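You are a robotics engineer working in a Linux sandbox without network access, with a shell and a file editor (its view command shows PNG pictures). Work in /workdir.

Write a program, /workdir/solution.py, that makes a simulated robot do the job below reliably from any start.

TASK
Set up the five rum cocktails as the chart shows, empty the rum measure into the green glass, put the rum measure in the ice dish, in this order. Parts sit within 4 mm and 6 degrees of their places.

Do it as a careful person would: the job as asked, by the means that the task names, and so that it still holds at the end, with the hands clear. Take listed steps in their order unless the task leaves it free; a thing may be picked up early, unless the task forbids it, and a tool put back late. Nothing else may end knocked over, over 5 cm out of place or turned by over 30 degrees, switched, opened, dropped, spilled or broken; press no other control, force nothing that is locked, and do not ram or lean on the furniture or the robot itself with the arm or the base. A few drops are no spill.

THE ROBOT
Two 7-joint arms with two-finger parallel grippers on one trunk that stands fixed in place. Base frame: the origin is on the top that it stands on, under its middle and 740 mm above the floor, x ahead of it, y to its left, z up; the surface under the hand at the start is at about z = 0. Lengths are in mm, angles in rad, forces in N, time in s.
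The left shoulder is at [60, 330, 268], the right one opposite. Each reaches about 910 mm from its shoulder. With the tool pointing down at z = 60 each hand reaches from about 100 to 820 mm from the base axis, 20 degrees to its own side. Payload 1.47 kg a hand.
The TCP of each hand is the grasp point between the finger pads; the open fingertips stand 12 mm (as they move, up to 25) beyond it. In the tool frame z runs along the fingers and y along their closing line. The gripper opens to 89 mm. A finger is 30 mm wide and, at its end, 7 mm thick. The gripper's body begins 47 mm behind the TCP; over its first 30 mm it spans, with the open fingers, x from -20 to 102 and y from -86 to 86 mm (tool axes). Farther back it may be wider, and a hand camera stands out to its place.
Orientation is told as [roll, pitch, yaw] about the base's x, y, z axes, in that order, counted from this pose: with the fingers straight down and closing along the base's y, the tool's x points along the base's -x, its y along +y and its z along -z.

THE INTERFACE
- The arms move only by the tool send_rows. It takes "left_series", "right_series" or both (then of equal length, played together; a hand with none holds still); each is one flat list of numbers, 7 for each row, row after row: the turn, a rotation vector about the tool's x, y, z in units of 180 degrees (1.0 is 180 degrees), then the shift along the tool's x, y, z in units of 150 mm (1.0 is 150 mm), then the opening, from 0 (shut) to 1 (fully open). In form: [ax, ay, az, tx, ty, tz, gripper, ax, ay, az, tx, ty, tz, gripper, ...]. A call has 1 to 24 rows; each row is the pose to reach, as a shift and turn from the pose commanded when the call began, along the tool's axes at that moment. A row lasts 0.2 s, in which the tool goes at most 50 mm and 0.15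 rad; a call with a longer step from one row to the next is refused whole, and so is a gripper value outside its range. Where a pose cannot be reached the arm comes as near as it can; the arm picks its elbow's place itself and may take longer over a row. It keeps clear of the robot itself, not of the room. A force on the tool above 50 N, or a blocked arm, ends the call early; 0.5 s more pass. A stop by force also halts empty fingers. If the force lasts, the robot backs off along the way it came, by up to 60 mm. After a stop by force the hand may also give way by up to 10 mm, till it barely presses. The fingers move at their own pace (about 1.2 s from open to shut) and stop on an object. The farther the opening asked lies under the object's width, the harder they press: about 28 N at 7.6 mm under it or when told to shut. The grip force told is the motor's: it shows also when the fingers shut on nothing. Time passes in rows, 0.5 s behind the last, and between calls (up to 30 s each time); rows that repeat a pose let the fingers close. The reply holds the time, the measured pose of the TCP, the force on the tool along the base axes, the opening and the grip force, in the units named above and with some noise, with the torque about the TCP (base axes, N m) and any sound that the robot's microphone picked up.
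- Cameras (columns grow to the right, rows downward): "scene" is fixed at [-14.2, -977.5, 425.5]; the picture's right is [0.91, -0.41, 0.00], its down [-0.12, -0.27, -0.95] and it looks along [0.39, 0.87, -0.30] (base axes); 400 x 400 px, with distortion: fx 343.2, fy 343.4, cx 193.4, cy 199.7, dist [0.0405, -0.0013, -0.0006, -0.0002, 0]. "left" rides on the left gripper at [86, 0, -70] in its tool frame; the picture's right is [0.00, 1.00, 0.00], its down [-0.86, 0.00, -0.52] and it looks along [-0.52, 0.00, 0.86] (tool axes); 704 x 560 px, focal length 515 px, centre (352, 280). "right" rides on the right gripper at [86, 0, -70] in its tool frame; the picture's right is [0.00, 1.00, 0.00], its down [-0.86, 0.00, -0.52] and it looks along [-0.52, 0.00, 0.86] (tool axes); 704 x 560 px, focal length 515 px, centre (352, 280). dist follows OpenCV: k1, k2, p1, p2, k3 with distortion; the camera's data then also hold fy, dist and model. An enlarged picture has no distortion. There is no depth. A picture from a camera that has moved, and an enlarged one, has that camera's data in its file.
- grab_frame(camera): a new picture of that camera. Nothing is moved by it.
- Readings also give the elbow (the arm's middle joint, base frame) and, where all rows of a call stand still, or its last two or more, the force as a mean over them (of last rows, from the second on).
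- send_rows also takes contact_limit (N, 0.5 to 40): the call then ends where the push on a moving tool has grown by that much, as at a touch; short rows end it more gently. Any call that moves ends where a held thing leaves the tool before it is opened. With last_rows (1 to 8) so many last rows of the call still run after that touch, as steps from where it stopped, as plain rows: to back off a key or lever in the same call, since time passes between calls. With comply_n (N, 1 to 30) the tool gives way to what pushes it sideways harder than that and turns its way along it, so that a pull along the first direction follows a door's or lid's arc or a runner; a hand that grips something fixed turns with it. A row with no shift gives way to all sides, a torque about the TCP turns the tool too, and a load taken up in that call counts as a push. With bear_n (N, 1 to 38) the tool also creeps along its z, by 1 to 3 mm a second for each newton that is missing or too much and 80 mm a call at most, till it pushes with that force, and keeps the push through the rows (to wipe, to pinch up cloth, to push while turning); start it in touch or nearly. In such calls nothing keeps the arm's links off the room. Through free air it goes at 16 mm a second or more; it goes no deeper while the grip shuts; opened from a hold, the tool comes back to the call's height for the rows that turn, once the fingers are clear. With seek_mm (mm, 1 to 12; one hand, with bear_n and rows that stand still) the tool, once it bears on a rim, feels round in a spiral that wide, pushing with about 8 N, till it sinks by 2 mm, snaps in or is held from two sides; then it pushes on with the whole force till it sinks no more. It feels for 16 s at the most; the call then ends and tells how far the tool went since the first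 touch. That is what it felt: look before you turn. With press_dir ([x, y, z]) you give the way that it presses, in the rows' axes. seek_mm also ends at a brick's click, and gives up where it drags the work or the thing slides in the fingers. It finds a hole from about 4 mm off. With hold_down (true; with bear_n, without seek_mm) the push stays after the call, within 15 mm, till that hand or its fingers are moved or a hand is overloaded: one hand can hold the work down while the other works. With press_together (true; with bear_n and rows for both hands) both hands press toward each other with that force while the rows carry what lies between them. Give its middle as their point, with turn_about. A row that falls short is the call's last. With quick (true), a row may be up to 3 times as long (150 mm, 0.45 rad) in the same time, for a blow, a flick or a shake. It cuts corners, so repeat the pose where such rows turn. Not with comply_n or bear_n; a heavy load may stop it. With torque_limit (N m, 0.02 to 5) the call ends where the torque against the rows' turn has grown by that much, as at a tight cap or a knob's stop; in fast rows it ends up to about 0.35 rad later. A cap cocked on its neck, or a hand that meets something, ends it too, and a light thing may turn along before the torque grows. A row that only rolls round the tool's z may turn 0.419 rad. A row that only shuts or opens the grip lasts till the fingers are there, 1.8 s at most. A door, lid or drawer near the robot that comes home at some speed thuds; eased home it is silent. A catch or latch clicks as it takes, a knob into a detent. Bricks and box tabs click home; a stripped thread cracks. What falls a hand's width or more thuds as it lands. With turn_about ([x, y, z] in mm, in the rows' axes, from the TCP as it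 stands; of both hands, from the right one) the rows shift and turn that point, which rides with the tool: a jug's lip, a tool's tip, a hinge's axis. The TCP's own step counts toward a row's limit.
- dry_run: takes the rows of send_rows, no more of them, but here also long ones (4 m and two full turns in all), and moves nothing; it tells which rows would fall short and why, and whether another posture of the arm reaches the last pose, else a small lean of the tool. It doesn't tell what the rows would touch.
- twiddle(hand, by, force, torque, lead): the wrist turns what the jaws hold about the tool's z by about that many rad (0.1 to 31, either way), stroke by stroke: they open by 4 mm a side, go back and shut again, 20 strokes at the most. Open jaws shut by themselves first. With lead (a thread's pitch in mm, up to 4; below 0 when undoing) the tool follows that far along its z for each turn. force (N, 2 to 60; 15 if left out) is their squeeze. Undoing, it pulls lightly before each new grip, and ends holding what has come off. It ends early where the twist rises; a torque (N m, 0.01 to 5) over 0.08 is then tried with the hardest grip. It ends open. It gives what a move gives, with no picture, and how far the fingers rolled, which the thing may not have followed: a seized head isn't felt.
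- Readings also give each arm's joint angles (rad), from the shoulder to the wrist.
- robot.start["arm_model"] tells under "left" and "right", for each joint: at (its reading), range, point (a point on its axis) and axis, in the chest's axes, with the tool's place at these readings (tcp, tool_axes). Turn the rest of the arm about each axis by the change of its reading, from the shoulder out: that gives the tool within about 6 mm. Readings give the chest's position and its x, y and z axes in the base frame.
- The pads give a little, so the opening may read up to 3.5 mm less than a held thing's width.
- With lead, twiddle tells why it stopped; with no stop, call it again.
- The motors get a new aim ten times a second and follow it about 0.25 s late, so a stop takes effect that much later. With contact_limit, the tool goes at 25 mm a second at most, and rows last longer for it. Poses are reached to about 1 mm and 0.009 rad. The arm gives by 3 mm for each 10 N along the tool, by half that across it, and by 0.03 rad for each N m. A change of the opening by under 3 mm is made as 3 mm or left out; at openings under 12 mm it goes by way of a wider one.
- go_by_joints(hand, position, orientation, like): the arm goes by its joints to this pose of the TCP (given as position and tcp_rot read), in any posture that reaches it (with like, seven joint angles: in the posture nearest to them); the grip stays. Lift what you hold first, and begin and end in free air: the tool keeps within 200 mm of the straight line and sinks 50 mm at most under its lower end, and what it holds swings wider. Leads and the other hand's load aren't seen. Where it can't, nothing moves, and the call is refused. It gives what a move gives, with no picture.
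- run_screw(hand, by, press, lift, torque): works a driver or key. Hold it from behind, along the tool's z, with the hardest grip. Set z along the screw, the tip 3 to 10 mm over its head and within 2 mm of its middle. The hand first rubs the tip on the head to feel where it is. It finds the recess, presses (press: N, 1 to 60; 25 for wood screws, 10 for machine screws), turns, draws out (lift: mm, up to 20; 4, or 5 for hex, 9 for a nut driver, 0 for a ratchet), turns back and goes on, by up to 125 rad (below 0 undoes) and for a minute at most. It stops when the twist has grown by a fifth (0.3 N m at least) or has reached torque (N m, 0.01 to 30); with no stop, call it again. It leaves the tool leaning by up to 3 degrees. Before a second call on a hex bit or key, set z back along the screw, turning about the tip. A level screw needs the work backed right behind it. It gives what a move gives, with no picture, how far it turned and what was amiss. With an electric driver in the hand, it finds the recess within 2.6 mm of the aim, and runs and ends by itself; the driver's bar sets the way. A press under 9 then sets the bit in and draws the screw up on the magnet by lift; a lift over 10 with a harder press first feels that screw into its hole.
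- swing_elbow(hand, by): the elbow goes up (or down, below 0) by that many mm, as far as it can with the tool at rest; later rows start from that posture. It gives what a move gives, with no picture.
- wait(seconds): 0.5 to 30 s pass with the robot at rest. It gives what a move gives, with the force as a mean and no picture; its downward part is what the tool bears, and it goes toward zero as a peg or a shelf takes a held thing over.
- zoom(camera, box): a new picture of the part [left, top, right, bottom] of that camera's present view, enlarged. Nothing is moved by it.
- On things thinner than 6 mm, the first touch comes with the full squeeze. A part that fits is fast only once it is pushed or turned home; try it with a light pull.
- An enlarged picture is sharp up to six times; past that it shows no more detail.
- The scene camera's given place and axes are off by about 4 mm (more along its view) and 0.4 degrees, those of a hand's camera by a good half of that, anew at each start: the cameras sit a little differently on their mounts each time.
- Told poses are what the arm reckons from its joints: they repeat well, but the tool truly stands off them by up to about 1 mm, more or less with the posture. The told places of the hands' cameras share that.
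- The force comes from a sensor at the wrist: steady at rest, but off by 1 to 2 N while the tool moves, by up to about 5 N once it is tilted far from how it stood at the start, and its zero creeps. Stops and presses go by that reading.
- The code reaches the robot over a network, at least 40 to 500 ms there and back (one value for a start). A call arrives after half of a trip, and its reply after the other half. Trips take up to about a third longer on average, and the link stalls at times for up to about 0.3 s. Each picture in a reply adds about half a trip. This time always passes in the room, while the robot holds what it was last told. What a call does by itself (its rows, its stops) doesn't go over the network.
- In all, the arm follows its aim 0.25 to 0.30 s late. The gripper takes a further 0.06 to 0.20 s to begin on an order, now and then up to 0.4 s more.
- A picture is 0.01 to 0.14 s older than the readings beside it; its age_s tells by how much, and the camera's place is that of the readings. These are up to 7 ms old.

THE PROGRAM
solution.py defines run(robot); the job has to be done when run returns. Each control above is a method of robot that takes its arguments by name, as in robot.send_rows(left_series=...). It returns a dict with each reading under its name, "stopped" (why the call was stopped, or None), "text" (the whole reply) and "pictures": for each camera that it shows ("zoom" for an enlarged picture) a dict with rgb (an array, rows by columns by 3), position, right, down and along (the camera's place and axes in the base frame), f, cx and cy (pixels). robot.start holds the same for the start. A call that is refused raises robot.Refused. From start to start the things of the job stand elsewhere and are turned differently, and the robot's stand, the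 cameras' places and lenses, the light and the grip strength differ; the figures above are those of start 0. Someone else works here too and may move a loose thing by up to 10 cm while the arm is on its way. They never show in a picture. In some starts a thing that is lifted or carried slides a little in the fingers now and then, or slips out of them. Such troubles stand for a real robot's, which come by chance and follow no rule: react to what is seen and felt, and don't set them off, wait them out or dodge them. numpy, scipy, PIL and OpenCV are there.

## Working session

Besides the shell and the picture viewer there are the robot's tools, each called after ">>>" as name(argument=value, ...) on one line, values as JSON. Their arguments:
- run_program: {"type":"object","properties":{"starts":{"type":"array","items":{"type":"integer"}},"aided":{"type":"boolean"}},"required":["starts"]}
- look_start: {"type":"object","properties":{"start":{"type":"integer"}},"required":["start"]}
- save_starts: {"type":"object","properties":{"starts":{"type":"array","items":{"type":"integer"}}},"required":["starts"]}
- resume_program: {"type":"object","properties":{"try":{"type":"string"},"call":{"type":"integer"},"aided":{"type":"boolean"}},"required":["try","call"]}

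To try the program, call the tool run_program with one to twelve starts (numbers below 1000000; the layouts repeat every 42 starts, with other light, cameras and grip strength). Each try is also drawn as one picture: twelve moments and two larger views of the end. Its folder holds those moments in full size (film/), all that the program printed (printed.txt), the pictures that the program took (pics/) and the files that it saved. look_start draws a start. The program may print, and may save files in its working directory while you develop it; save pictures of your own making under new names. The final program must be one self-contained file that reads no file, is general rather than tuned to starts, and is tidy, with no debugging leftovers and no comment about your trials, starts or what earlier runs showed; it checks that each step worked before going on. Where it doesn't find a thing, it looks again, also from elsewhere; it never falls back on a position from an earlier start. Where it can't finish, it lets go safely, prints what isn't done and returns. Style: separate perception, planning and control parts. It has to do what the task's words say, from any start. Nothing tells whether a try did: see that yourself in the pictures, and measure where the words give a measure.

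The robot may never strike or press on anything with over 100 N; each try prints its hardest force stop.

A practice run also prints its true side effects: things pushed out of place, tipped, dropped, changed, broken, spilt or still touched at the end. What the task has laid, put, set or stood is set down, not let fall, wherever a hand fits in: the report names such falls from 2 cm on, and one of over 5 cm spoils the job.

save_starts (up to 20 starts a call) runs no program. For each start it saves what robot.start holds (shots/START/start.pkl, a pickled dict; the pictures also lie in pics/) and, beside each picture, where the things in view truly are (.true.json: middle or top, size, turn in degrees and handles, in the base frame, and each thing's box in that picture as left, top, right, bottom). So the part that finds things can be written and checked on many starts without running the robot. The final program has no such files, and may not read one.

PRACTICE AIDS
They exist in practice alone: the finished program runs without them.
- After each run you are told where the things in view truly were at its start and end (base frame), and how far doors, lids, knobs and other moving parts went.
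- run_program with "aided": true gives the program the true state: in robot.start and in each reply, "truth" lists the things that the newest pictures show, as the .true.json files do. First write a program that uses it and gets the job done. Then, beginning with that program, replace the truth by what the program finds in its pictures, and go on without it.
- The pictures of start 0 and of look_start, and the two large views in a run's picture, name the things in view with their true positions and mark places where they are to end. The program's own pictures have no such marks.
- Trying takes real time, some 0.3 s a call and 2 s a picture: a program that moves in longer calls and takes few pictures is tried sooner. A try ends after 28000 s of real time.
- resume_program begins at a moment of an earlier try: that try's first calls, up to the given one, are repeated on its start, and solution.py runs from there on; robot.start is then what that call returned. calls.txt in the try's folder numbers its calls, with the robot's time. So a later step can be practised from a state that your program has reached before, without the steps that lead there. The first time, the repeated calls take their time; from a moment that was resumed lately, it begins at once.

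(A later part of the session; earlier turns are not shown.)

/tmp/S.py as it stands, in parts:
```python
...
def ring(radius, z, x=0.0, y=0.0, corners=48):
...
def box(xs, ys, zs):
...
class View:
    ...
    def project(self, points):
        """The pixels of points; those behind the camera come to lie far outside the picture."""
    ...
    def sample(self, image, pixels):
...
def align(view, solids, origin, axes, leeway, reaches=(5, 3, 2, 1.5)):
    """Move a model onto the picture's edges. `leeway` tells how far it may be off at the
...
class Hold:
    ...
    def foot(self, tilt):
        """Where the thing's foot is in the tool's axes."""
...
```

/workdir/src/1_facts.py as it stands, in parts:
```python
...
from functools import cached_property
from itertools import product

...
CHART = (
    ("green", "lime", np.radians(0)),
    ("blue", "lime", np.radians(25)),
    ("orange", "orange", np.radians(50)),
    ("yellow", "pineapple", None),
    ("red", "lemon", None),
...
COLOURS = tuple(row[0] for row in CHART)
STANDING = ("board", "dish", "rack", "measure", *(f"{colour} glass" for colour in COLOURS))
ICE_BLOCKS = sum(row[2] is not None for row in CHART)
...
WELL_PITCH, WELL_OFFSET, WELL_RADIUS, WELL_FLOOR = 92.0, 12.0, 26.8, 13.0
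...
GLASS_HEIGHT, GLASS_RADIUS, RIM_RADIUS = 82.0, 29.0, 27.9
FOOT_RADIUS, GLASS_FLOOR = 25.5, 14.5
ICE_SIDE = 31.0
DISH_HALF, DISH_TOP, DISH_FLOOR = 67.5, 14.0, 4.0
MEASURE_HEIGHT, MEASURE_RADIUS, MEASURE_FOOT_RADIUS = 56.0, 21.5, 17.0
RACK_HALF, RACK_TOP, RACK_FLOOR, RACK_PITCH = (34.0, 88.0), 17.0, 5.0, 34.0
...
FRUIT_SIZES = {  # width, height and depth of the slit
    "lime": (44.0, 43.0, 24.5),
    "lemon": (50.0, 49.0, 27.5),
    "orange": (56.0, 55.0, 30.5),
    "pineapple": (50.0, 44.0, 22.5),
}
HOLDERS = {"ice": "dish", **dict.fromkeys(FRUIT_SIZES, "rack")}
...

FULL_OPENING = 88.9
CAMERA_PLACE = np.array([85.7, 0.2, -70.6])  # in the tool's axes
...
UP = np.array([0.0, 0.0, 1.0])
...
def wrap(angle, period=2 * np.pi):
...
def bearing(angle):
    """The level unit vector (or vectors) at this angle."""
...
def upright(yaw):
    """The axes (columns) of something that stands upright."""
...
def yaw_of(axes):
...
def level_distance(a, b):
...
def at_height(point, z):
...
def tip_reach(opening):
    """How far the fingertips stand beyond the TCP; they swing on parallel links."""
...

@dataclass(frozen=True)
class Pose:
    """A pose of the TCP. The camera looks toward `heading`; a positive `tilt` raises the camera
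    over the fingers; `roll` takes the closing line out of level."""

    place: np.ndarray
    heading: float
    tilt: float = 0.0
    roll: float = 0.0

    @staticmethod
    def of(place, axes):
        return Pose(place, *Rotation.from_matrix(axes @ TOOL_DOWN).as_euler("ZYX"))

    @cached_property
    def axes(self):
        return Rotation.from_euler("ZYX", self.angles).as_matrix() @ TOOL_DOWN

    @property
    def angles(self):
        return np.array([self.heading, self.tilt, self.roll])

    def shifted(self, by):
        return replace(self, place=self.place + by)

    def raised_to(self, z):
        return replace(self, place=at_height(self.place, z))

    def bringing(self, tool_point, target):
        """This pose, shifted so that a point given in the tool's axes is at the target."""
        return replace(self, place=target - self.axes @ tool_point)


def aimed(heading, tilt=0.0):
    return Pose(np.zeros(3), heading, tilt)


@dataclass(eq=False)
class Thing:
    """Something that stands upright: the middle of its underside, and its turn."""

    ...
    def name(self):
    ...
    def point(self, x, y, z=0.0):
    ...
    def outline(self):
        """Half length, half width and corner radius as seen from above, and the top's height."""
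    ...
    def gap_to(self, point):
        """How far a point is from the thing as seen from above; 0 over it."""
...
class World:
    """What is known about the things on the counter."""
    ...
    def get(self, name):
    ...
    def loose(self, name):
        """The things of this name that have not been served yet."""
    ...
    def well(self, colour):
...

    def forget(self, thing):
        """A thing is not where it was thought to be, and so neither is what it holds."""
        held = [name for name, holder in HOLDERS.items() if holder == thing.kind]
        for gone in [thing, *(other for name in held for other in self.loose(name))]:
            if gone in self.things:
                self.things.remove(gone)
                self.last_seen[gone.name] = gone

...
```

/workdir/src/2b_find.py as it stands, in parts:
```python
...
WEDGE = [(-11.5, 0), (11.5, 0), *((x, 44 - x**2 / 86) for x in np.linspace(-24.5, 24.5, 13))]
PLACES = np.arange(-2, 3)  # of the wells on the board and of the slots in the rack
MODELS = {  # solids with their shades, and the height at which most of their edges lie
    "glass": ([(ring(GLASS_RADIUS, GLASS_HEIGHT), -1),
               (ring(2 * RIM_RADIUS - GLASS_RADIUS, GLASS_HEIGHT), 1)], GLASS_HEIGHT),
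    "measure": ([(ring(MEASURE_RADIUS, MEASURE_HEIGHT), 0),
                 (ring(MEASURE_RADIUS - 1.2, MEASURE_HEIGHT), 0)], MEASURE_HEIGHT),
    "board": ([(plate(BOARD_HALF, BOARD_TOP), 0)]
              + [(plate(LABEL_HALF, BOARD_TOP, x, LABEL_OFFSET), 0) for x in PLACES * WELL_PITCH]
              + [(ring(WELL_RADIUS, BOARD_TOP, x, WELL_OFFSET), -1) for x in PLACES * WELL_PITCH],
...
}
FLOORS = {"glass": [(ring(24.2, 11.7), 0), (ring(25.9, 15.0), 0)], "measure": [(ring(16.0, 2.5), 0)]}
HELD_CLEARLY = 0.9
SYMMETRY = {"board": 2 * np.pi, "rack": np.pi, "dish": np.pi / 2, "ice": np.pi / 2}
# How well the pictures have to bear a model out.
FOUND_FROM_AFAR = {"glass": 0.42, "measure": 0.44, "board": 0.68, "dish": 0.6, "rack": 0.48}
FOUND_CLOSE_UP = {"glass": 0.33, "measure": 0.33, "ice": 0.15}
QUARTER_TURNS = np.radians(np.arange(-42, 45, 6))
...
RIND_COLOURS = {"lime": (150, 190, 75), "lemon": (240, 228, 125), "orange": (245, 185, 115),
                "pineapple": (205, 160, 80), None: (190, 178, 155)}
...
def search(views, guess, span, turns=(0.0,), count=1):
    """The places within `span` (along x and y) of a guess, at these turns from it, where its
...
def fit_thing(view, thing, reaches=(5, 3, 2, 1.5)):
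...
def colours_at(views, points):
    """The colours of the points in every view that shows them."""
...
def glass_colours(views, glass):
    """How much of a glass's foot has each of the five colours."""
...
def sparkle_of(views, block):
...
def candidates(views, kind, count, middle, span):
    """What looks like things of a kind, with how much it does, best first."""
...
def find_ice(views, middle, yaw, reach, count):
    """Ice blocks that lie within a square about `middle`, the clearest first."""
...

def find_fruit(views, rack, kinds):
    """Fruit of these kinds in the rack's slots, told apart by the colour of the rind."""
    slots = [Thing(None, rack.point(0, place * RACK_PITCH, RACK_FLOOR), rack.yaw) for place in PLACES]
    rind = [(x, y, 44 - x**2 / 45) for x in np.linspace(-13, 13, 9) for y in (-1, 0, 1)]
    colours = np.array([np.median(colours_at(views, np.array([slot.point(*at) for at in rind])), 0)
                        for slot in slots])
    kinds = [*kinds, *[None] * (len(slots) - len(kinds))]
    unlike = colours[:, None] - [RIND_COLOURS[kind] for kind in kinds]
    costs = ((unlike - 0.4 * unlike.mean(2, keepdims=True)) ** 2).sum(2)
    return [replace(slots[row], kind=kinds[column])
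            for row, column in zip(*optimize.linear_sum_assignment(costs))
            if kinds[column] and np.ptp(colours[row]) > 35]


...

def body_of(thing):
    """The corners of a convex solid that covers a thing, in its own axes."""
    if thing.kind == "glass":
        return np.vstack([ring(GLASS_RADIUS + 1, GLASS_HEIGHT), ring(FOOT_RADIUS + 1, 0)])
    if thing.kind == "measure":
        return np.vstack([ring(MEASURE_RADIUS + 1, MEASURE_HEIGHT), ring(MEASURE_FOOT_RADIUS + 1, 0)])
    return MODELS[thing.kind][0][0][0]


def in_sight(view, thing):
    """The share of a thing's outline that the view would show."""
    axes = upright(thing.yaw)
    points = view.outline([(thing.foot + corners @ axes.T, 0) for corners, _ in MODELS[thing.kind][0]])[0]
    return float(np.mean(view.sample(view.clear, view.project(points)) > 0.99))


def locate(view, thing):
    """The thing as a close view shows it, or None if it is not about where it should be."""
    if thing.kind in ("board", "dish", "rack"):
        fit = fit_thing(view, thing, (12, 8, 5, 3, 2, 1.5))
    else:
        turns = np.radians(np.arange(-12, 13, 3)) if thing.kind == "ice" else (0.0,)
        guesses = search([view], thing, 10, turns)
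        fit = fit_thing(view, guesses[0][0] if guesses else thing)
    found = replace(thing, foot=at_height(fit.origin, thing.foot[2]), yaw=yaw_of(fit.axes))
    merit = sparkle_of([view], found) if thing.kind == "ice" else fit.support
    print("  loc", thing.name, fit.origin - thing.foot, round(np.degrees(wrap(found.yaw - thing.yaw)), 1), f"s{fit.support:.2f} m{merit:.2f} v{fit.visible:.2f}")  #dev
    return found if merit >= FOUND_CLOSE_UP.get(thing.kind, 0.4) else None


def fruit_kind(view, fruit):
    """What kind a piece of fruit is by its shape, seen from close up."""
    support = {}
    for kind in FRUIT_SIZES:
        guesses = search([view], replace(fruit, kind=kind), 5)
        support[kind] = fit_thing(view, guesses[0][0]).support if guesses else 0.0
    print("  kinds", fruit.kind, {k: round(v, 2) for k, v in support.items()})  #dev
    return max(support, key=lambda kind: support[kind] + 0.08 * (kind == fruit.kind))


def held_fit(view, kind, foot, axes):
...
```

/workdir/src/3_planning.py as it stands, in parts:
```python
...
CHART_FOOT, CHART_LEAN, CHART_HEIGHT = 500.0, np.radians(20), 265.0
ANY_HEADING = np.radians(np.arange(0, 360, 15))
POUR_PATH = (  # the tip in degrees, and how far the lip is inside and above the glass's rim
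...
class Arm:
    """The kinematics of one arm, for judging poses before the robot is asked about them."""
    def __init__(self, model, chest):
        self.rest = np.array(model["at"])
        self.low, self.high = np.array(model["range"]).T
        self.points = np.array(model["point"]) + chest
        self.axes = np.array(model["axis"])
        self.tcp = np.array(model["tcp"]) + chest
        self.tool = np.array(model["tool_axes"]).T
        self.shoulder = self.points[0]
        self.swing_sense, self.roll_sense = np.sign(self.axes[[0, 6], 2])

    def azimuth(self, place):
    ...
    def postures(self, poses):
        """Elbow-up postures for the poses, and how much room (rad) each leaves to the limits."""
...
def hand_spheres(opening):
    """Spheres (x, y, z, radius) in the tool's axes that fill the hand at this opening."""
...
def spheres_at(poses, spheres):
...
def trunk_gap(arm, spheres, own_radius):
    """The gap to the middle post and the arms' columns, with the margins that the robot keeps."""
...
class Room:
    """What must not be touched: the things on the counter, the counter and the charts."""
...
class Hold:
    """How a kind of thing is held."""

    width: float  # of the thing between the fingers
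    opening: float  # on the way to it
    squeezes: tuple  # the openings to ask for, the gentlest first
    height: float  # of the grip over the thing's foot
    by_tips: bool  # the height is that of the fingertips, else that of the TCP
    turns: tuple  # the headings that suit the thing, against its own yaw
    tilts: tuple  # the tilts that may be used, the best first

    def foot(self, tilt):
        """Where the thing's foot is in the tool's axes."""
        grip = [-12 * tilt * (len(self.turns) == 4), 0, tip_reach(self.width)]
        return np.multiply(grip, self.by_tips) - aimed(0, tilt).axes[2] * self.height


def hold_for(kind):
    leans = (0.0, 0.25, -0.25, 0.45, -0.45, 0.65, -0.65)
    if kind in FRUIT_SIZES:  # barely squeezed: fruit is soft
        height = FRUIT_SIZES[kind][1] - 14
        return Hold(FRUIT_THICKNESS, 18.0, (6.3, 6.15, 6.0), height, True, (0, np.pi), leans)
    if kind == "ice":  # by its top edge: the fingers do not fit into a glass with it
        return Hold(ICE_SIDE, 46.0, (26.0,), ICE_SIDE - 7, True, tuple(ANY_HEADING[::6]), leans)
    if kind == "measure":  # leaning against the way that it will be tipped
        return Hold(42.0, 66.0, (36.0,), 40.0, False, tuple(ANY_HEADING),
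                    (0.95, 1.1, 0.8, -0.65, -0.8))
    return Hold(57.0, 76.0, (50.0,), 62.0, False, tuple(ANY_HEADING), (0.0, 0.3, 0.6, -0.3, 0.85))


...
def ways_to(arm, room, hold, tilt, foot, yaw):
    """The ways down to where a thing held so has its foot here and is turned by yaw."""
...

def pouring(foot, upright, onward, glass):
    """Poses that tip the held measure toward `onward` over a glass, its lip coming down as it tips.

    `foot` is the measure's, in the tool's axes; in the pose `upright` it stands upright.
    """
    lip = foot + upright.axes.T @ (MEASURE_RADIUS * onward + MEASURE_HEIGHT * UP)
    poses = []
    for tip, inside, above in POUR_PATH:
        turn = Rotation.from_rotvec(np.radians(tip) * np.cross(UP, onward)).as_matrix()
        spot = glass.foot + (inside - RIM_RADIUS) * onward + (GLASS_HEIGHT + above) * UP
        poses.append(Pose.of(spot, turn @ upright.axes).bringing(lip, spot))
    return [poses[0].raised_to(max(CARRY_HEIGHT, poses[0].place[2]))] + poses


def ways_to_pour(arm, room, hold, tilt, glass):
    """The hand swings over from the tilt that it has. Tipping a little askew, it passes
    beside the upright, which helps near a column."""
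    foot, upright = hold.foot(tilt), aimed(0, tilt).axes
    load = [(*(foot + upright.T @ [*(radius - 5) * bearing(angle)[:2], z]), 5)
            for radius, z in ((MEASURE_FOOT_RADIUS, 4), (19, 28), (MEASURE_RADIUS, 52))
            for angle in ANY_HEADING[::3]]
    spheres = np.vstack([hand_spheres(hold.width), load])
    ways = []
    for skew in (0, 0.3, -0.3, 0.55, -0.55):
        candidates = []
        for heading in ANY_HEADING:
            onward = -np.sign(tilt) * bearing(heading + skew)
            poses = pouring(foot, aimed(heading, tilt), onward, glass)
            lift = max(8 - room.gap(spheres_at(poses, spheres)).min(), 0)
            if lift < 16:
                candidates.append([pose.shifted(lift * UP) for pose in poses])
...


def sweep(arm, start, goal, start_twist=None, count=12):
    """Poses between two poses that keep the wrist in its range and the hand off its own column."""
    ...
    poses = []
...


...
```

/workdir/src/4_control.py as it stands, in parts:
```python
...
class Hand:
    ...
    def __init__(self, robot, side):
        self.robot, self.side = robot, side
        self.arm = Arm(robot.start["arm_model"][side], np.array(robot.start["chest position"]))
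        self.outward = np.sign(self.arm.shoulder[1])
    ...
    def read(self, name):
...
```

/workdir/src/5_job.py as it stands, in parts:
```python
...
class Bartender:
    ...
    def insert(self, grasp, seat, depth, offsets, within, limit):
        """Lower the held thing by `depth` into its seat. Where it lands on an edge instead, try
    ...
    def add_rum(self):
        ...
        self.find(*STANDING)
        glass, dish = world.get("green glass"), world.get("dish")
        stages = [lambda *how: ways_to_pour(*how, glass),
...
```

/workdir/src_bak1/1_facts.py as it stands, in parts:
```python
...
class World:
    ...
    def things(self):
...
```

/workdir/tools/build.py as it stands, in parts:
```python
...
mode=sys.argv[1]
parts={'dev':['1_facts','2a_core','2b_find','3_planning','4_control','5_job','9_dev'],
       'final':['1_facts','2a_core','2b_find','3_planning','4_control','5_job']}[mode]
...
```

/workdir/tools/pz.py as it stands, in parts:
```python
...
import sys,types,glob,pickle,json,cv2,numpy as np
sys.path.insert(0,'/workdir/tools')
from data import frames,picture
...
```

```bash
cd /workdir; rm -rf src_bak2; cp -r src src_bak2; rm -f src/2_stub.py
python3 - <<'E'
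import re
def sub(path,old,new,cnt=1):
    s=open(path).read(); assert s.count(old)>=1,(path,old); open(path,'w').write(s.replace(old,new,cnt))
f='src/1_facts.py'
sub(f,'"pineapple": (50.0, 44.0, 22.5)','"pineapple": (50.0, 44.0, 24.0)')
s=open(f).read()
i=s.index('    def forget(self, thing):')
s=s[:i]+'''    def holder(self, thing):
        """The dish or the rack, for ice or fruit that has not been served yet."""
        return None if thing.served else self.get(HOLDERS.get(thing.kind))

    def load_of(self, thing):
        """What lies in the dish or the rack, or has been served on the board."""
        if thing.kind == "board":
            return [other for other in self.things if other.served]
        return [other for other in self.things if self.holder(other) is thing]

    def move(self, thing, found):
        """A thing has been seen better, or elsewhere; its load goes along with it."""
        for moved in [*self.load_of(thing), thing]:
            moved.foot = found.point(*(moved.foot - thing.foot) @ upright(thing.yaw))
            moved.yaw += found.yaw - thing.yaw

    def forget(self, thing):
        """A thing is not where it was thought to be. A holder and its load go together."""
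        holder = self.holder(thing) or thing
        for gone in [holder, *self.load_of(holder), thing]:
            if gone in self.things and (gone is thing or not gone.served):
                self.things.remove(gone)
                self.last_seen[gone.name] = gone
        self.last_seen[thing.name] = thing

    def add(self, thing):
        was = self.last_seen.pop(thing.name, None)
        if was and thing.kind == "board":
            self.move(was, thing)
        self.things.append(thing)
'''
open(f,'w').write(s)

f='src/2b_find.py'
sub(f,'''FLOORS = {"glass": [(ring(24.2, 11.7), 0), (ring(25.9, 15.0), 0)], "measure": [(ring(16.0, 2.5), 0)]}
HELD_CLEARLY = 0.9
''','''FLOORS = {  # the edges that show when one looks into a vessel
    "glass": [(ring(24.2, 11.7), 0), (ring(25.9, 15.0), 0)],
    "measure": [(ring(MEASURE_FOOT_RADIUS - 1, 2.5), 0)],
}
''')
sub(f,'FOUND_CLOSE_UP = {"glass": 0.33, "measure": 0.33, "ice": 0.15}','''FOUND_CLOSE_UP = {"glass": 0.33, "measure": 0.33, "board": 0.5, "dish": 0.4, "rack": 0.3,
                  "ice": 0.15, **dict.fromkeys(FRUIT_SIZES, 0.4)}''')
s=open(f).read()
i=s.index('def find_fruit(');j=s.index('def body_of(')
s=s[:i]+'''def fruit_shapes(views, rack):
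    """For each kind of fruit, how well its outline fits what stands in each of the slots."""
    racks = [(view, fit_thing(view, rack)) for view in views]
    racks = [(view, fit) for view, fit in racks if fit.visible >= 0.5 and fit.support >= 0.4]
    shapes = {kind: np.zeros(len(SLOTS)) for kind in FRUIT_SIZES}
    for (view, base), kind in product(racks, FRUIT_SIZES):
        fits = [align(view, MODELS[kind][0], base.origin + base.axes @ slot, base.axes,
                      (0.5, 0.5, 0.3, 0, 0, 0), (2, 1.5)) for slot in SLOTS]
        shapes[kind] += [fit.support * fit.visible / len(racks) for fit in fits]
    return {**shapes, None: np.full(len(SLOTS), 0.3 * bool(racks))}


def find_fruit(views, rack, kinds):
    """Fruit of these kinds in the rack's slots, told apart by outline and colour."""
    rind = np.array([(x, y, 44 - x**2 / 45) for x in np.linspace(-13, 13, 9) for y in (-1, 0, 1)])
    colours = np.array([
        np.median(colours_at(views, rack.foot + (slot + rind) @ upright(rack.yaw).T), 0)
        for slot in SLOTS])
    kinds = [*kinds, *[None] * (len(SLOTS) - len(kinds))]
    unlike = colours[:, None] - [RIND_COLOURS[kind] for kind in kinds]
    unlike = np.linalg.norm(unlike - 0.4 * unlike.mean(2, keepdims=True), axis=2)
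    shapes = fruit_shapes(views, rack)
    costs = unlike / 60 - np.array([shapes[kind] for kind in kinds]).T / 0.08
    return [Thing(kinds[column], rack.point(*SLOTS[row]), rack.yaw)
            for row, column in zip(*optimize.linear_sum_assignment(costs))
            if kinds[column] and np.ptp(colours[row]) > 35]


def new_things(world, views, kind, count, area):
    """Things of a kind within an area that stand clear of all that is known, best first."""
    known = [thing for thing in world.things if not (thing.served and kind == "board")]
    found = []
    for thing, merit in candidates(views, kind, count, *area):
        gap = min((other.gap_to(thing.foot) for other in known + found), default=np.inf)
        print("cand", kind, thing.foot[:2], round(merit, 2), gap > 18) if merit > 0.3 else 0  #dev
        if merit >= FOUND_FROM_AFAR[kind] and gap > 18:
            found.append(thing)
    return found


def add_unmoved(world, views):
    """Add the missing things that are still about where they were last seen."""
    for was in list(world.last_seen.values()):
        if was.name in STANDING:
            for thing, merit in candidates(views, was.kind, 1, was.foot, 25.0):
                print("unmoved", was.name, thing.foot - was.foot, round(merit, 2))  #dev
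                if merit >= FOUND_FROM_AFAR[was.kind]:
                    world.add(replace(was, foot=thing.foot, yaw=thing.yaw))


def add_glasses(world, views, area):
    colours = [colour for colour in COLOURS if not world.get(f"{colour} glass")]
    glasses = colours and new_things(world, views, "glass", 14, area)[:len(COLOURS)]
    if glasses:
        scores = np.array([glass_colours(views, glass) for glass in glasses])
        scores = scores[:, [COLOURS.index(colour) for colour in colours]]
        print("colours", colours, scores.round(2).tolist())  #dev
        for row, column in zip(*optimize.linear_sum_assignment(np.sqrt(scores), maximize=True)):
            if scores[row, column] > 0.04:
                world.add(replace(glasses[row], colour=colours[column]))


def add_ingredients(world, views):
    """Add the ice in the dish and the fruit in the rack that is still to be served."""
    wanted = ["ice"] * ICE_BLOCKS + [kind for _, kind, _ in CHART]
    for thing in world.things:
        if thing.served and thing.kind in wanted:
            wanted.remove(thing.kind)
    dish, rack, found = world.get("dish"), world.get("rack"), []
    if dish and not world.load_of(dish):
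        found += find_ice(views, dish.point(0, 0, DISH_FLOOR), dish.yaw, 54, wanted.count("ice"))
    if rack and not world.load_of(rack):
        found += find_fruit(views, rack, [kind for kind in wanted if kind != "ice"])
    for thing in found:
        world.add(thing)


def complete(world, views, area):
    """Add to the world what it lacks and the views show within an area (middle, span)."""
    add_unmoved(world, views)
    for kind in ("board", "dish", "rack"):
        if not world.get(kind):
            for thing in new_things(world, views, kind, 4, area)[:1]:
                world.add(thing)
    add_glasses(world, views, area)
    if not world.get("measure"):
        for measure in new_things(world, views, "measure", 14, area)[:1]:
            world.add(measure)
    add_ingredients(world, views)


'''+s[j:]
i=s.index('def body_of(')
s=s[:i]+'''def body_of(thing):
    """The corners of a convex solid that covers a thing, in its own axes."""
    vessels = {"glass": (GLASS_RADIUS, GLASS_HEIGHT, FOOT_RADIUS),
               "measure": (MEASURE_RADIUS, MEASURE_HEIGHT, MEASURE_FOOT_RADIUS)}
    if thing.kind not in vessels:
        return MODELS[thing.kind][0][0][0]
    radius, height, foot_radius = vessels[thing.kind]
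    return np.vstack([ring(radius + 1, height), ring(foot_radius + 1, 0)])


def in_sight(view, thing):
    """Whether a view would show enough of a thing's outline to locate it."""
    axes = upright(thing.yaw)
    solids = [(thing.foot + corners @ axes.T, 0) for corners, _ in MODELS[thing.kind][0]]
    share = np.mean(view.sample(view.clear, view.project(view.outline(solids)[0])) > 0.99)
    return share >= (0.08 if thing.kind == "board" else 0.3)


def locate(view, thing):
    """The thing as a close view shows it, or None if it is not about where it should be."""
    if thing.kind in FRUIT_SIZES:  # a wide search would slide along a slice seen edge on
        fits = [fit_thing(view, replace(thing, foot=thing.point(*shift)))
                for shift in box((0, -2, 2), (0, -1.5, 1.5), (0,))]
    elif thing.kind in ("board", "dish", "rack"):
        fits = [fit_thing(view, thing, (*wide, 5, 3, 2, 1.5)) for wide in ((), (8,), (12, 8))]
    else:
        turns = np.radians(np.arange(-12, 13, 3)) if thing.kind == "ice" else (0.0,)
        guesses = [guess for guess, _ in search([view], thing, 10, turns)]
        fits = [fit_thing(view, guess) for guess in guesses or [thing]]
    fit = max(fits, key=lambda fit: fit.support)
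    found = replace(thing, foot=at_height(fit.origin, thing.foot[2]), yaw=yaw_of(fit.axes))
    merit = sparkle_of([view], found) if thing.kind == "ice" else fit.support
    print("  loc", thing.name, fit.origin - thing.foot, round(np.degrees(wrap(found.yaw - thing.yaw)), 1), f"s{fit.support:.2f} m{merit:.2f} v{fit.visible:.2f}")  #dev
    return found if merit >= FOUND_CLOSE_UP[thing.kind] else None


def held_fit(view, kind, foot, axes):
    """Fit a glass or the measure that is held, given how it sat before (in the tool's axes).
    It can only have slid between the pads and turned about their closing line."""
    rim = MODELS[kind][1] * UP
    solids = [(corners - rim, shade) for corners, shade in MODELS[kind][0] + FLOORS[kind]]
    fits = []
    for slide, turn in product(box((0, -3, 3), (0,), (0, -4, 4, -8, 8)), (0, -0.1, 0.1)):
        turned = view.tool @ axes @ Rotation.from_rotvec([0, turn, 0]).as_matrix()
        origin = view.tcp + view.tool @ (foot + axes @ (rim + slide))
        fits.append(align(view, solids, origin, turned, (2, 0.7, 2, 0.02, 0.06, 0), (8, 4, 2)))
    fit = max(fits, key=lambda fit: fit.support + 0.05 * (fit is fits[0]))
    return replace(fit, origin=fit.origin - fit.axes @ rim)


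def has_rum(view, fit):
    """Whether the edge of a liquid shows on the wall of the measure that this fit has found."""
    edges = [ring(np.interp(z, (0, MEASURE_HEIGHT), (MEASURE_FOOT_RADIUS, MEASURE_RADIUS)) - 1.2, z)
             for z in range(14, 46, 4)]
    fits = [align(view, [(edge, 0)], fit.origin, fit.axes, (1, 1, 1, 0, 0, 0), (3, 2))
            for edge in edges]
    print("  rum", round(max(fit.support for fit in fits), 2))  #dev
    return max(fit.support for fit in fits) > 0.25
'''
s=s.replace('''PLACES = np.arange(-2, 3)  # of the wells on the board and of the slots in the rack
''','''WELLS = WELL_PITCH * np.arange(-2, 3)  # along the board
SLOTS = box((0,), RACK_PITCH * np.arange(-2, 3), (RACK_FLOOR,))
''').replace('for x in PLACES * WELL_PITCH','for x in WELLS')
open(f,'w').write(s)
E
grep -n "PLACES" src/*.py
```

```text
(no output)
```

```bash
cd /workdir; python3 - <<'E'
def sub(path,old,new,cnt=1):
    s=open(path).read(); assert s.count(old)>=1,(path,old); open(path,'w').write(s.replace(old,new,cnt))
f='src/3_planning.py'
sub(f,'''        self.low, self.high = np.array(model["range"]).T
''','''        self.low, self.high = np.array(model["range"]).T
        self.low[[3, 5]] = 0.72, 0.3  # the elbow is not to stretch, nor the wrist to flip over
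''')
sub(f,'''    tilts: tuple  # the tilts that may be used, the best first

    def foot(self, tilt):
        """Where the thing's foot is in the tool's axes."""
        grip = [-12 * tilt * (len(self.turns) == 4), 0, tip_reach(self.width)]
''','''    tilts: tuple  # the tilts that may be used, the best first
    lead: float = 0.0  # how far the grip moves to the fingers' lower corner for each rad of tilt

    def foot(self, tilt):
        """Where the thing's foot is in the tool's axes."""
        grip = [-self.lead * tilt, 0, tip_reach(self.width)]
''')
sub(f,'''        return Hold(ICE_SIDE, 46.0, (26.0,), ICE_SIDE - 7, True, tuple(ANY_HEADING[::6]), leans)''',
'''        return Hold(ICE_SIDE, 46.0, (26.0,), ICE_SIDE - 7, True, ANY_HEADING[::6], leans, 12.0)''')
sub(f,'''        return Hold(42.0, 66.0, (36.0,), 40.0, False, tuple(ANY_HEADING),
                    (0.95, 1.1, 0.8, -0.65, -0.8))
    return Hold(57.0, 76.0, (50.0,), 62.0, False, tuple(ANY_HEADING), (0.0, 0.3, 0.6, -0.3, 0.85))''',
'''        return Hold(42.0, 66.0, (36.0,), 40.0, False, ANY_HEADING, (0.95, 1.1, 0.8, -0.65, -0.8))
    return Hold(57.0, 76.0, (50.0,), 62.0, False, ANY_HEADING, (0.0, 0.3, 0.6, -0.3, 0.85))''')
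sub(f,'ANY_HEADING = np.radians(np.arange(0, 360, 15))','ANY_HEADING = tuple(np.radians(np.arange(0, 360, 15)))')
sub(f,'''def pouring(foot, upright, onward, glass):
    """Poses that tip the held measure toward `onward` over a glass, its lip coming down as it tips.

    `foot` is the measure's, in the tool's axes; in the pose `upright` it stands upright.
    """
    lip = foot + upright.axes.T @''','''def ice_release(glass, tilt):
    """Where the foot of a held ice block is when the fingers are just over the glass's rim."""
    hold = hold_for("ice")
    corner = (FINGER_WIDTH / 2 - hold.lead * abs(tilt)) * np.sin(abs(tilt))
    return glass.foot + (GLASS_HEIGHT + 1.5 + corner - hold.height) * UP


def fruit_seat(glass, kind, yaw):
    """Where the foot of a piece of fruit is when its slit sits on the glass's rim."""
    return glass.foot + RIM_RADIUS * bearing(yaw) + (GLASS_HEIGHT - FRUIT_SIZES[kind][2]) * UP


def pouring(foot, level, onward, glass):
    """Poses that tip the held measure toward `onward` over a glass, its lip coming down as it tips.

    `foot` is the measure's, in the tool's axes; in the pose `level` it stands upright.
    """
    lip = foot + level.axes.T @''')
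sub(f,'turn @ upright.axes).bringing','turn @ level.axes).bringing')
sub(f,'''    foot, upright = hold.foot(tilt), aimed(0, tilt).axes
    load = [(*(foot + upright.T @ [''','''    foot, level = hold.foot(tilt), aimed(0, tilt).axes
    load = [(*(foot + level.T @ [''')
s=open(f).read()
i=s.index('def sweep(')
s=s[:i]+'''@dataclass
class Plan:
    """Which thing to take, with which arm and how, and the ways for each stage from the pick on."""

    arm: Arm
    thing: Thing
    hold: Hold
    tilt: float
    ways: list

    @property
    def merit(self):
        return min(stage[0].merit for stage in self.ways) - abs(abs(self.tilt) - self.hold.tilts[0])


def plans_for(arms, world, things, stages):
    """The plans for taking one of the things that leave all the later stages in reach too.
    A stage maps an arm, a room, a hold and a tilt to ways."""
    hold, plans = hold_for(things[0].kind), []
    for tilt, thing, arm in product(hold.tilts, things, arms):
        room = Room(world, [thing])
        ways = [ways_to(arm, room, hold, tilt, thing.foot, thing.yaw)]
        for stage in stages:
            ways.append(ways[-1] and stage(arm, room, hold, tilt))
        if all(ways):
            plans.append(Plan(arm, thing, hold, tilt, ways))
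    return plans


def free_spots(world, near):
    """Places on the counter that are clear of everything, the nearest first."""
    spots = box(np.arange(250, 460, 50), np.arange(-600, 610, 50), (0,))
    spots = [spot for spot in spots if all(thing.gap_to(spot) > 55 for thing in world.things)]
    return sorted(spots, key=lambda spot: level_distance(spot, near))


def sweep(arm, start, goal, start_twist=None, count=12):
    """Poses between two poses that keep the wrist in its range and the hand off its own column."""
    start_twist = arm.twist(start) if start_twist is None else start_twist
    keep_off = min(290.0, *(level_distance(end.place, arm.shoulder) for end in (start, goal)))
    poses = []
    for share in np.arange(1, count + 1) / count:
        place = start.place + share * (goal.place - start.place)
        short = keep_off - level_distance(place, arm.shoulder)
        place = place + max(short, 0) * bearing(arm.azimuth(place))
        twist = start_twist + share * (arm.twist(goal) - start_twist)
        lean = (start.angles + share * (goal.angles - start.angles))[1:]
        poses.append(Pose(place, arm.azimuth(place) + np.pi + twist, *lean))
    return poses


def routes(arm, room, start, start_twist, goal, opening):
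    """Yield the routes from one pose to another that are clear and in reach, each with what
    speaks against it: the direct one, then some that turn the hand in the open."""
    def margins(poses):
        hand = spheres_at(poses, hand_spheres(opening))
        gap = np.minimum(room.gap(hand), trunk_gap(arm, hand, 85) + 15)
        return gap.min(), arm.postures(poses)[1].min()

    def turning_at(place):
        facing = arm.azimuth(place) + np.pi
        first = replace(start, place=place, heading=facing + np.clip(start_twist, -3, 3))
        second = replace(first, heading=facing + arm.twist(goal))
        return (sweep(arm, start, first, start_twist, 6) + sweep(arm, first, second, count=8)
                + sweep(arm, second, goal, count=6))

    end_gap, end_slack = margins([start, goal])
    enough = min(15.0, end_gap - 1)
    height = max(start.place[2], goal.place[2])
    for rise, share in [(0, None), *product((0, 130, 260), (0.5, 0.0, 1.0))]:
        if share is None:
            route, cost = sweep(arm, start, goal, start_twist), 0.0
        else:
            y = start.place[1] + share * (goal.place[1] - start.place[1])
            route, cost = turning_at(np.array([370.0, y, height + rise])), 0.2 + rise / 600
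        gap, slack = margins(route)
        if gap >= min(enough, 0) and slack > min(end_slack, 0) - 0.1:
            yield route, cost + max(enough - gap, 0) / 10


def approaches(arm, room, start, start_twist, ways, opening):
    """Pairs of one of the best ways and a route to its first pose, the best first."""
    found = []
    for way in ways[:10]:
        options = routes(arm, room, start, start_twist, way.poses[0], opening)
        for route, cost in islice(options, 3):
            found.append((cost - way.merit, way, route))
    return [(way, route) for _, way, route in sorted(found, key=lambda entry: entry[0])]
'''
open(f,'w').write(s)
f='src/1_facts.py'
sub(f,'from itertools import product','from itertools import islice, product')
sub(f,'FULL_OPENING = 88.9','FULL_OPENING, FINGER_WIDTH = 88.9, 30.0')
E
cat > tools/layout.py <<'E'
import pickle,numpy as np
def world_of(S,s):
    """truth World of layout s, with gaps filled; S = solution namespace (module)"""
    L=pickle.load(open('/workdir/layouts.pkl','rb'))[s%42]
    w=S.World(); fr=[]
    for t in L:
        n=t['name']
        if n=='dish': w.add(S.Thing('dish',np.array([*t['top'][:2],0.]),np.radians(t['yaw'])));continue
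        if n in('recipe chart','leaflet','ice dish'): continue
        th=S.Thing({'tasting':'board','garnish':'rack','rum':'measure'}.get(n.split()[0],n.split()[0]),np.array([*t['centre'][:2],t['foot_top_z'][0]],float),np.radians(t['yaw']))
        if n.endswith('glass'): th.colour=th.kind;th.kind='glass';th.yaw=0;w.add(th)
        elif th.kind in S.FRUIT_SIZES: fr.append(th)
        elif th.kind!='rack':
            if th.kind=='measure': th.yaw=0
            w.add(th)
    o=[f for f in fr if f.kind=='orange'][0]
    r=S.Thing('rack',S.at_height(o.point(0,-68),0),o.yaw);w.add(r)
    for i,k in enumerate(['lime','pineapple','lime','lemon','orange']): w.add(S.Thing(k,r.point(0,34*(i-2),5),o.yaw))
    return w
E
cat > /tmp/k2.py <<'E'
import sys,time;sys.path.insert(0,'/workdir/tools')
from pz import *
from layout import world_of
S=load('1_facts','2a_core','2b_find','3_planning')
def check(s):
    w=world_of(S,s);st=pickle.load(open(f'/workdir/shots/{s}/start.pkl','rb'))
    arms=[S.Arm(st['arm_model'][k],np.array(st['chest position'])) for k in('left','right')]
    out=[]
    def do(name,stages,foot,yaw):
        if not w.loose(name): out.append(name[:3]+' ?');return
        P=sorted(S.plans_for(arms,w,w.loose(name),stages),key=lambda p:-p.merit)
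        if not P: out.append(name[:3]+' NONE');t=w.loose(name)[0]
        else:
            p=P[0];t=p.thing;room=S.Room(w,[t]);pose=p.ways[0][0].poses[0];z=0
            for st_ in p.ways[1:]:
                A=S.approaches(p.arm,room,pose,p.arm.twist(pose),st_,p.hold.width)
                if not A: z=-1;break
                z=max(z,max(q.place[2] for q in A[0][1]));pose=A[0][0].poses[0]
            if p.merit<1.5 or z>230 or z<0: out.append(f'{name[:3]} {"LR"[arms.index(p.arm)]} t{p.tilt} m{p.merit:.1f} n{len(P)} z{z:.0f}')
        t.foot,t.yaw,t.served=foot,yaw,True
    b=w.get('board')
    for c in S.COLOURS: do(c+' glass',[lambda *h:S.ways_to(*h,w.well(c),0)],w.well(c),0)
    for c,k,t in S.CHART[:3]:
        g=w.get(c+' glass');do('ice',[lambda a,r,h,tl:S.ways_to(a,S.Room(w,[g]),h,tl,S.ice_release(g,tl),b.yaw+t)],g.foot+14*S.UP,0)
    for c,k,t in S.CHART:
        g=w.get(c+' glass');y=b.yaw+S.FRUIT_BEARING;do(k,[lambda a,r,h,tl:S.ways_to(a,S.Room(w,[g]),h,tl,S.fruit_seat(g,k,y),y)],S.fruit_seat(g,k,y),y)
    g=w.get('green glass');do('measure',[lambda *h:S.ways_to_pour(*h,g),lambda *h:S.ways_to(*h,w.get('dish').point(0,0,4),0)],g.foot,0)
    return out
for s in map(int,sys.argv[1:]):
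    t=time.time();print(s,'; '.join(check(s)),f'({time.time()-t:.0f}s)',flush=True)
E
export OMP_NUM_THREADS=1; (python3 /tmp/k2.py $(seq 0 20) > /tmp/a.txt 2>&1 & sleep 2; python3 /tmp/k2.py $(seq 21 41) > /tmp/b.txt 2>&1; wait); cat /tmp/a.txt /tmp/b.txt
```

```text
0 lim L t0.25 m1.3 n7 z190; mea R t0.95 m1.7 n10 z334 (16s)
Traceback (most recent call last):
  File "/tmp/k2.py", line 30, in <module>
    t=time.time();print(s,'; '.join(check(s)),f'({time.time()-t:.0f}s)',flush=True)
                                    ~~~~~^^^
  File "/tmp/k2.py", line 24, in check
    g=w.get(c+' glass');do('ice',[lambda a,r,h,tl:S.ways_to(a,S.Room(w,[g]),h,tl,S.ice_release(g,tl),b.yaw+t)],g.foot+14*S.UP,0)
                                                                                                               ^^^^^^
AttributeError: 'NoneType' object has no attribute 'foot'
21 ice L t-0.65 m1.3 n4 z190 (15s)
Traceback (most recent call last):
  File "/tmp/k2.py", line 30, in <module>
    t=time.time();print(s,'; '.join(check(s)),f'({time.time()-t:.0f}s)',flush=True)
                                    ~~~~~^^^
  File "/tmp/k2.py", line 27, in check
    g=w.get('green glass');do('measure',[lambda *h:S.ways_to_pour(*h,g),lambda *h:S.ways_to(*h,w.get('dish').point(0,0,4),0)],g.foot,0)
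                           ~~^^^^^^^^^^^^^^^^^^^^^^^^^^^^^^^^^^^^^^^^^^^^^^^^^^^^^^^^^^^^^^^^^^^^^^^^^^^^^^^^^^^^^^^^^^^^^^^^^^^^^^^^^^
  File "/tmp/k2.py", line 11, in do
    P=sorted(S.plans_for(arms,w,w.loose(name),stages),key=lambda p:-p.merit)
             ~~~~~~~~~~~^^^^^^^^^^^^^^^^^^^^^^^^^^^^^
  File "/tmp/S.py", line 1048, in plans_for
    ways.append(ways[-1] and stage(arm, room, hold, tilt))
                             ~~~~~^^^^^^^^^^^^^^^^^^^^^^^
  File "/tmp/k2.py", line 27, in <lambda>
    g=w.get('green glass');do('measure',[lambda *h:S.ways_to_pour(*h,g),lambda *h:S.ways_to(*h,w.get('dish').point(0,0,4),0)],g.foot,0)
                                                                                               ^^^^^^^^^^^^^^^^^^^
AttributeError: 'NoneType' object has no attribute 'point'
```

```bash
cd /workdir; python3 - <<'E'
s=open('/tmp/k2.py').read()
s=s.replace("    b=w.get('board')\n","""    b=w.get('board')
    for c in S.COLOURS:
        if not w.get(c+' glass'): w.add(S.Thing('glass',w.well(c),0,c,True))
""").replace("g=w.get('green glass');do(","g=w.get('green glass');w.get('dish') and do(")
open('/tmp/k2.py','w').write(s)
E
export OMP_NUM_THREADS=1; (python3 /tmp/k2.py $(seq 1 20) > /tmp/a.txt 2>&1 & sleep 2; python3 /tmp/k2.py $(seq 22 41) > /tmp/b.txt 2>&1; wait); cat /tmp/a.txt /tmp/b.txt
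```

```text
1 gre ? (13s)
2 ice L t-0.45 m1.4 n7 z190; ice L t-0.45 m1.3 n4 z190; lim R t-0.65 m1.3 n4 z190; pin R t-0.65 m1.5 n7 z190 (15s)
3 lim L t0.0 m1.3 n7 z190 (13s)
4  (16s)
5 ice ? (14s)
6  (13s)
7  (16s)
8 yel L t0.0 m0.8 n8 z190 (15s)
9 mea L t0.95 m1.7 n5 z334 (15s)
10  (16s)
11 mea L t0.95 m1.8 n5 z334 (16s)
12  (15s)
13  (15s)
14  (16s)
15 ice L t-0.45 m1.3 n8 z190 (15s)
16 mea R t0.8 m1.8 n10 z322 (17s)
17 red R t-0.3 m1.3 n8 z190; lim R t-0.65 m1.4 n5 z190 (16s)
18  (14s)
19 ora ?; ice ?; ice ?; ice ? (5s)
20 ice L t-0.45 m1.4 n10 z190; ice ? (14s)
22 ice ?; lim R t-0.65 m1.3 n7 z190 (8s)
23  (16s)
24 lim L t0.25 m1.3 n7 z190 (16s)
25 lim L t0.25 m1.5 n8 z190 (9s)
26  (15s)
27 ice ? (8s)
28 lim R t-0.65 m1.3 n6 z190 (16s)
29 gre ?; yel ?; mea L t0.95 m1.9 n5 z334 (12s)
30 ice ? (12s)
31  (15s)
32  (16s)
33  (16s)
34 mea ? (9s)
35 ice ?; ice ?; ice ? (7s)
36 lim L t-0.45 m1.4 n18 z190; lim R t0.65 m0.6 n7 z190; mea R t0.8 m1.8 n10 z322 (15s)
37 lim R t-0.65 m1.3 n7 z190 (9s)
38 lim R t-0.65 m1.3 n5 z190 (12s)
39  (15s)
40 mea R t0.95 m2.0 n10 z452 (17s)
41  (15s)
```

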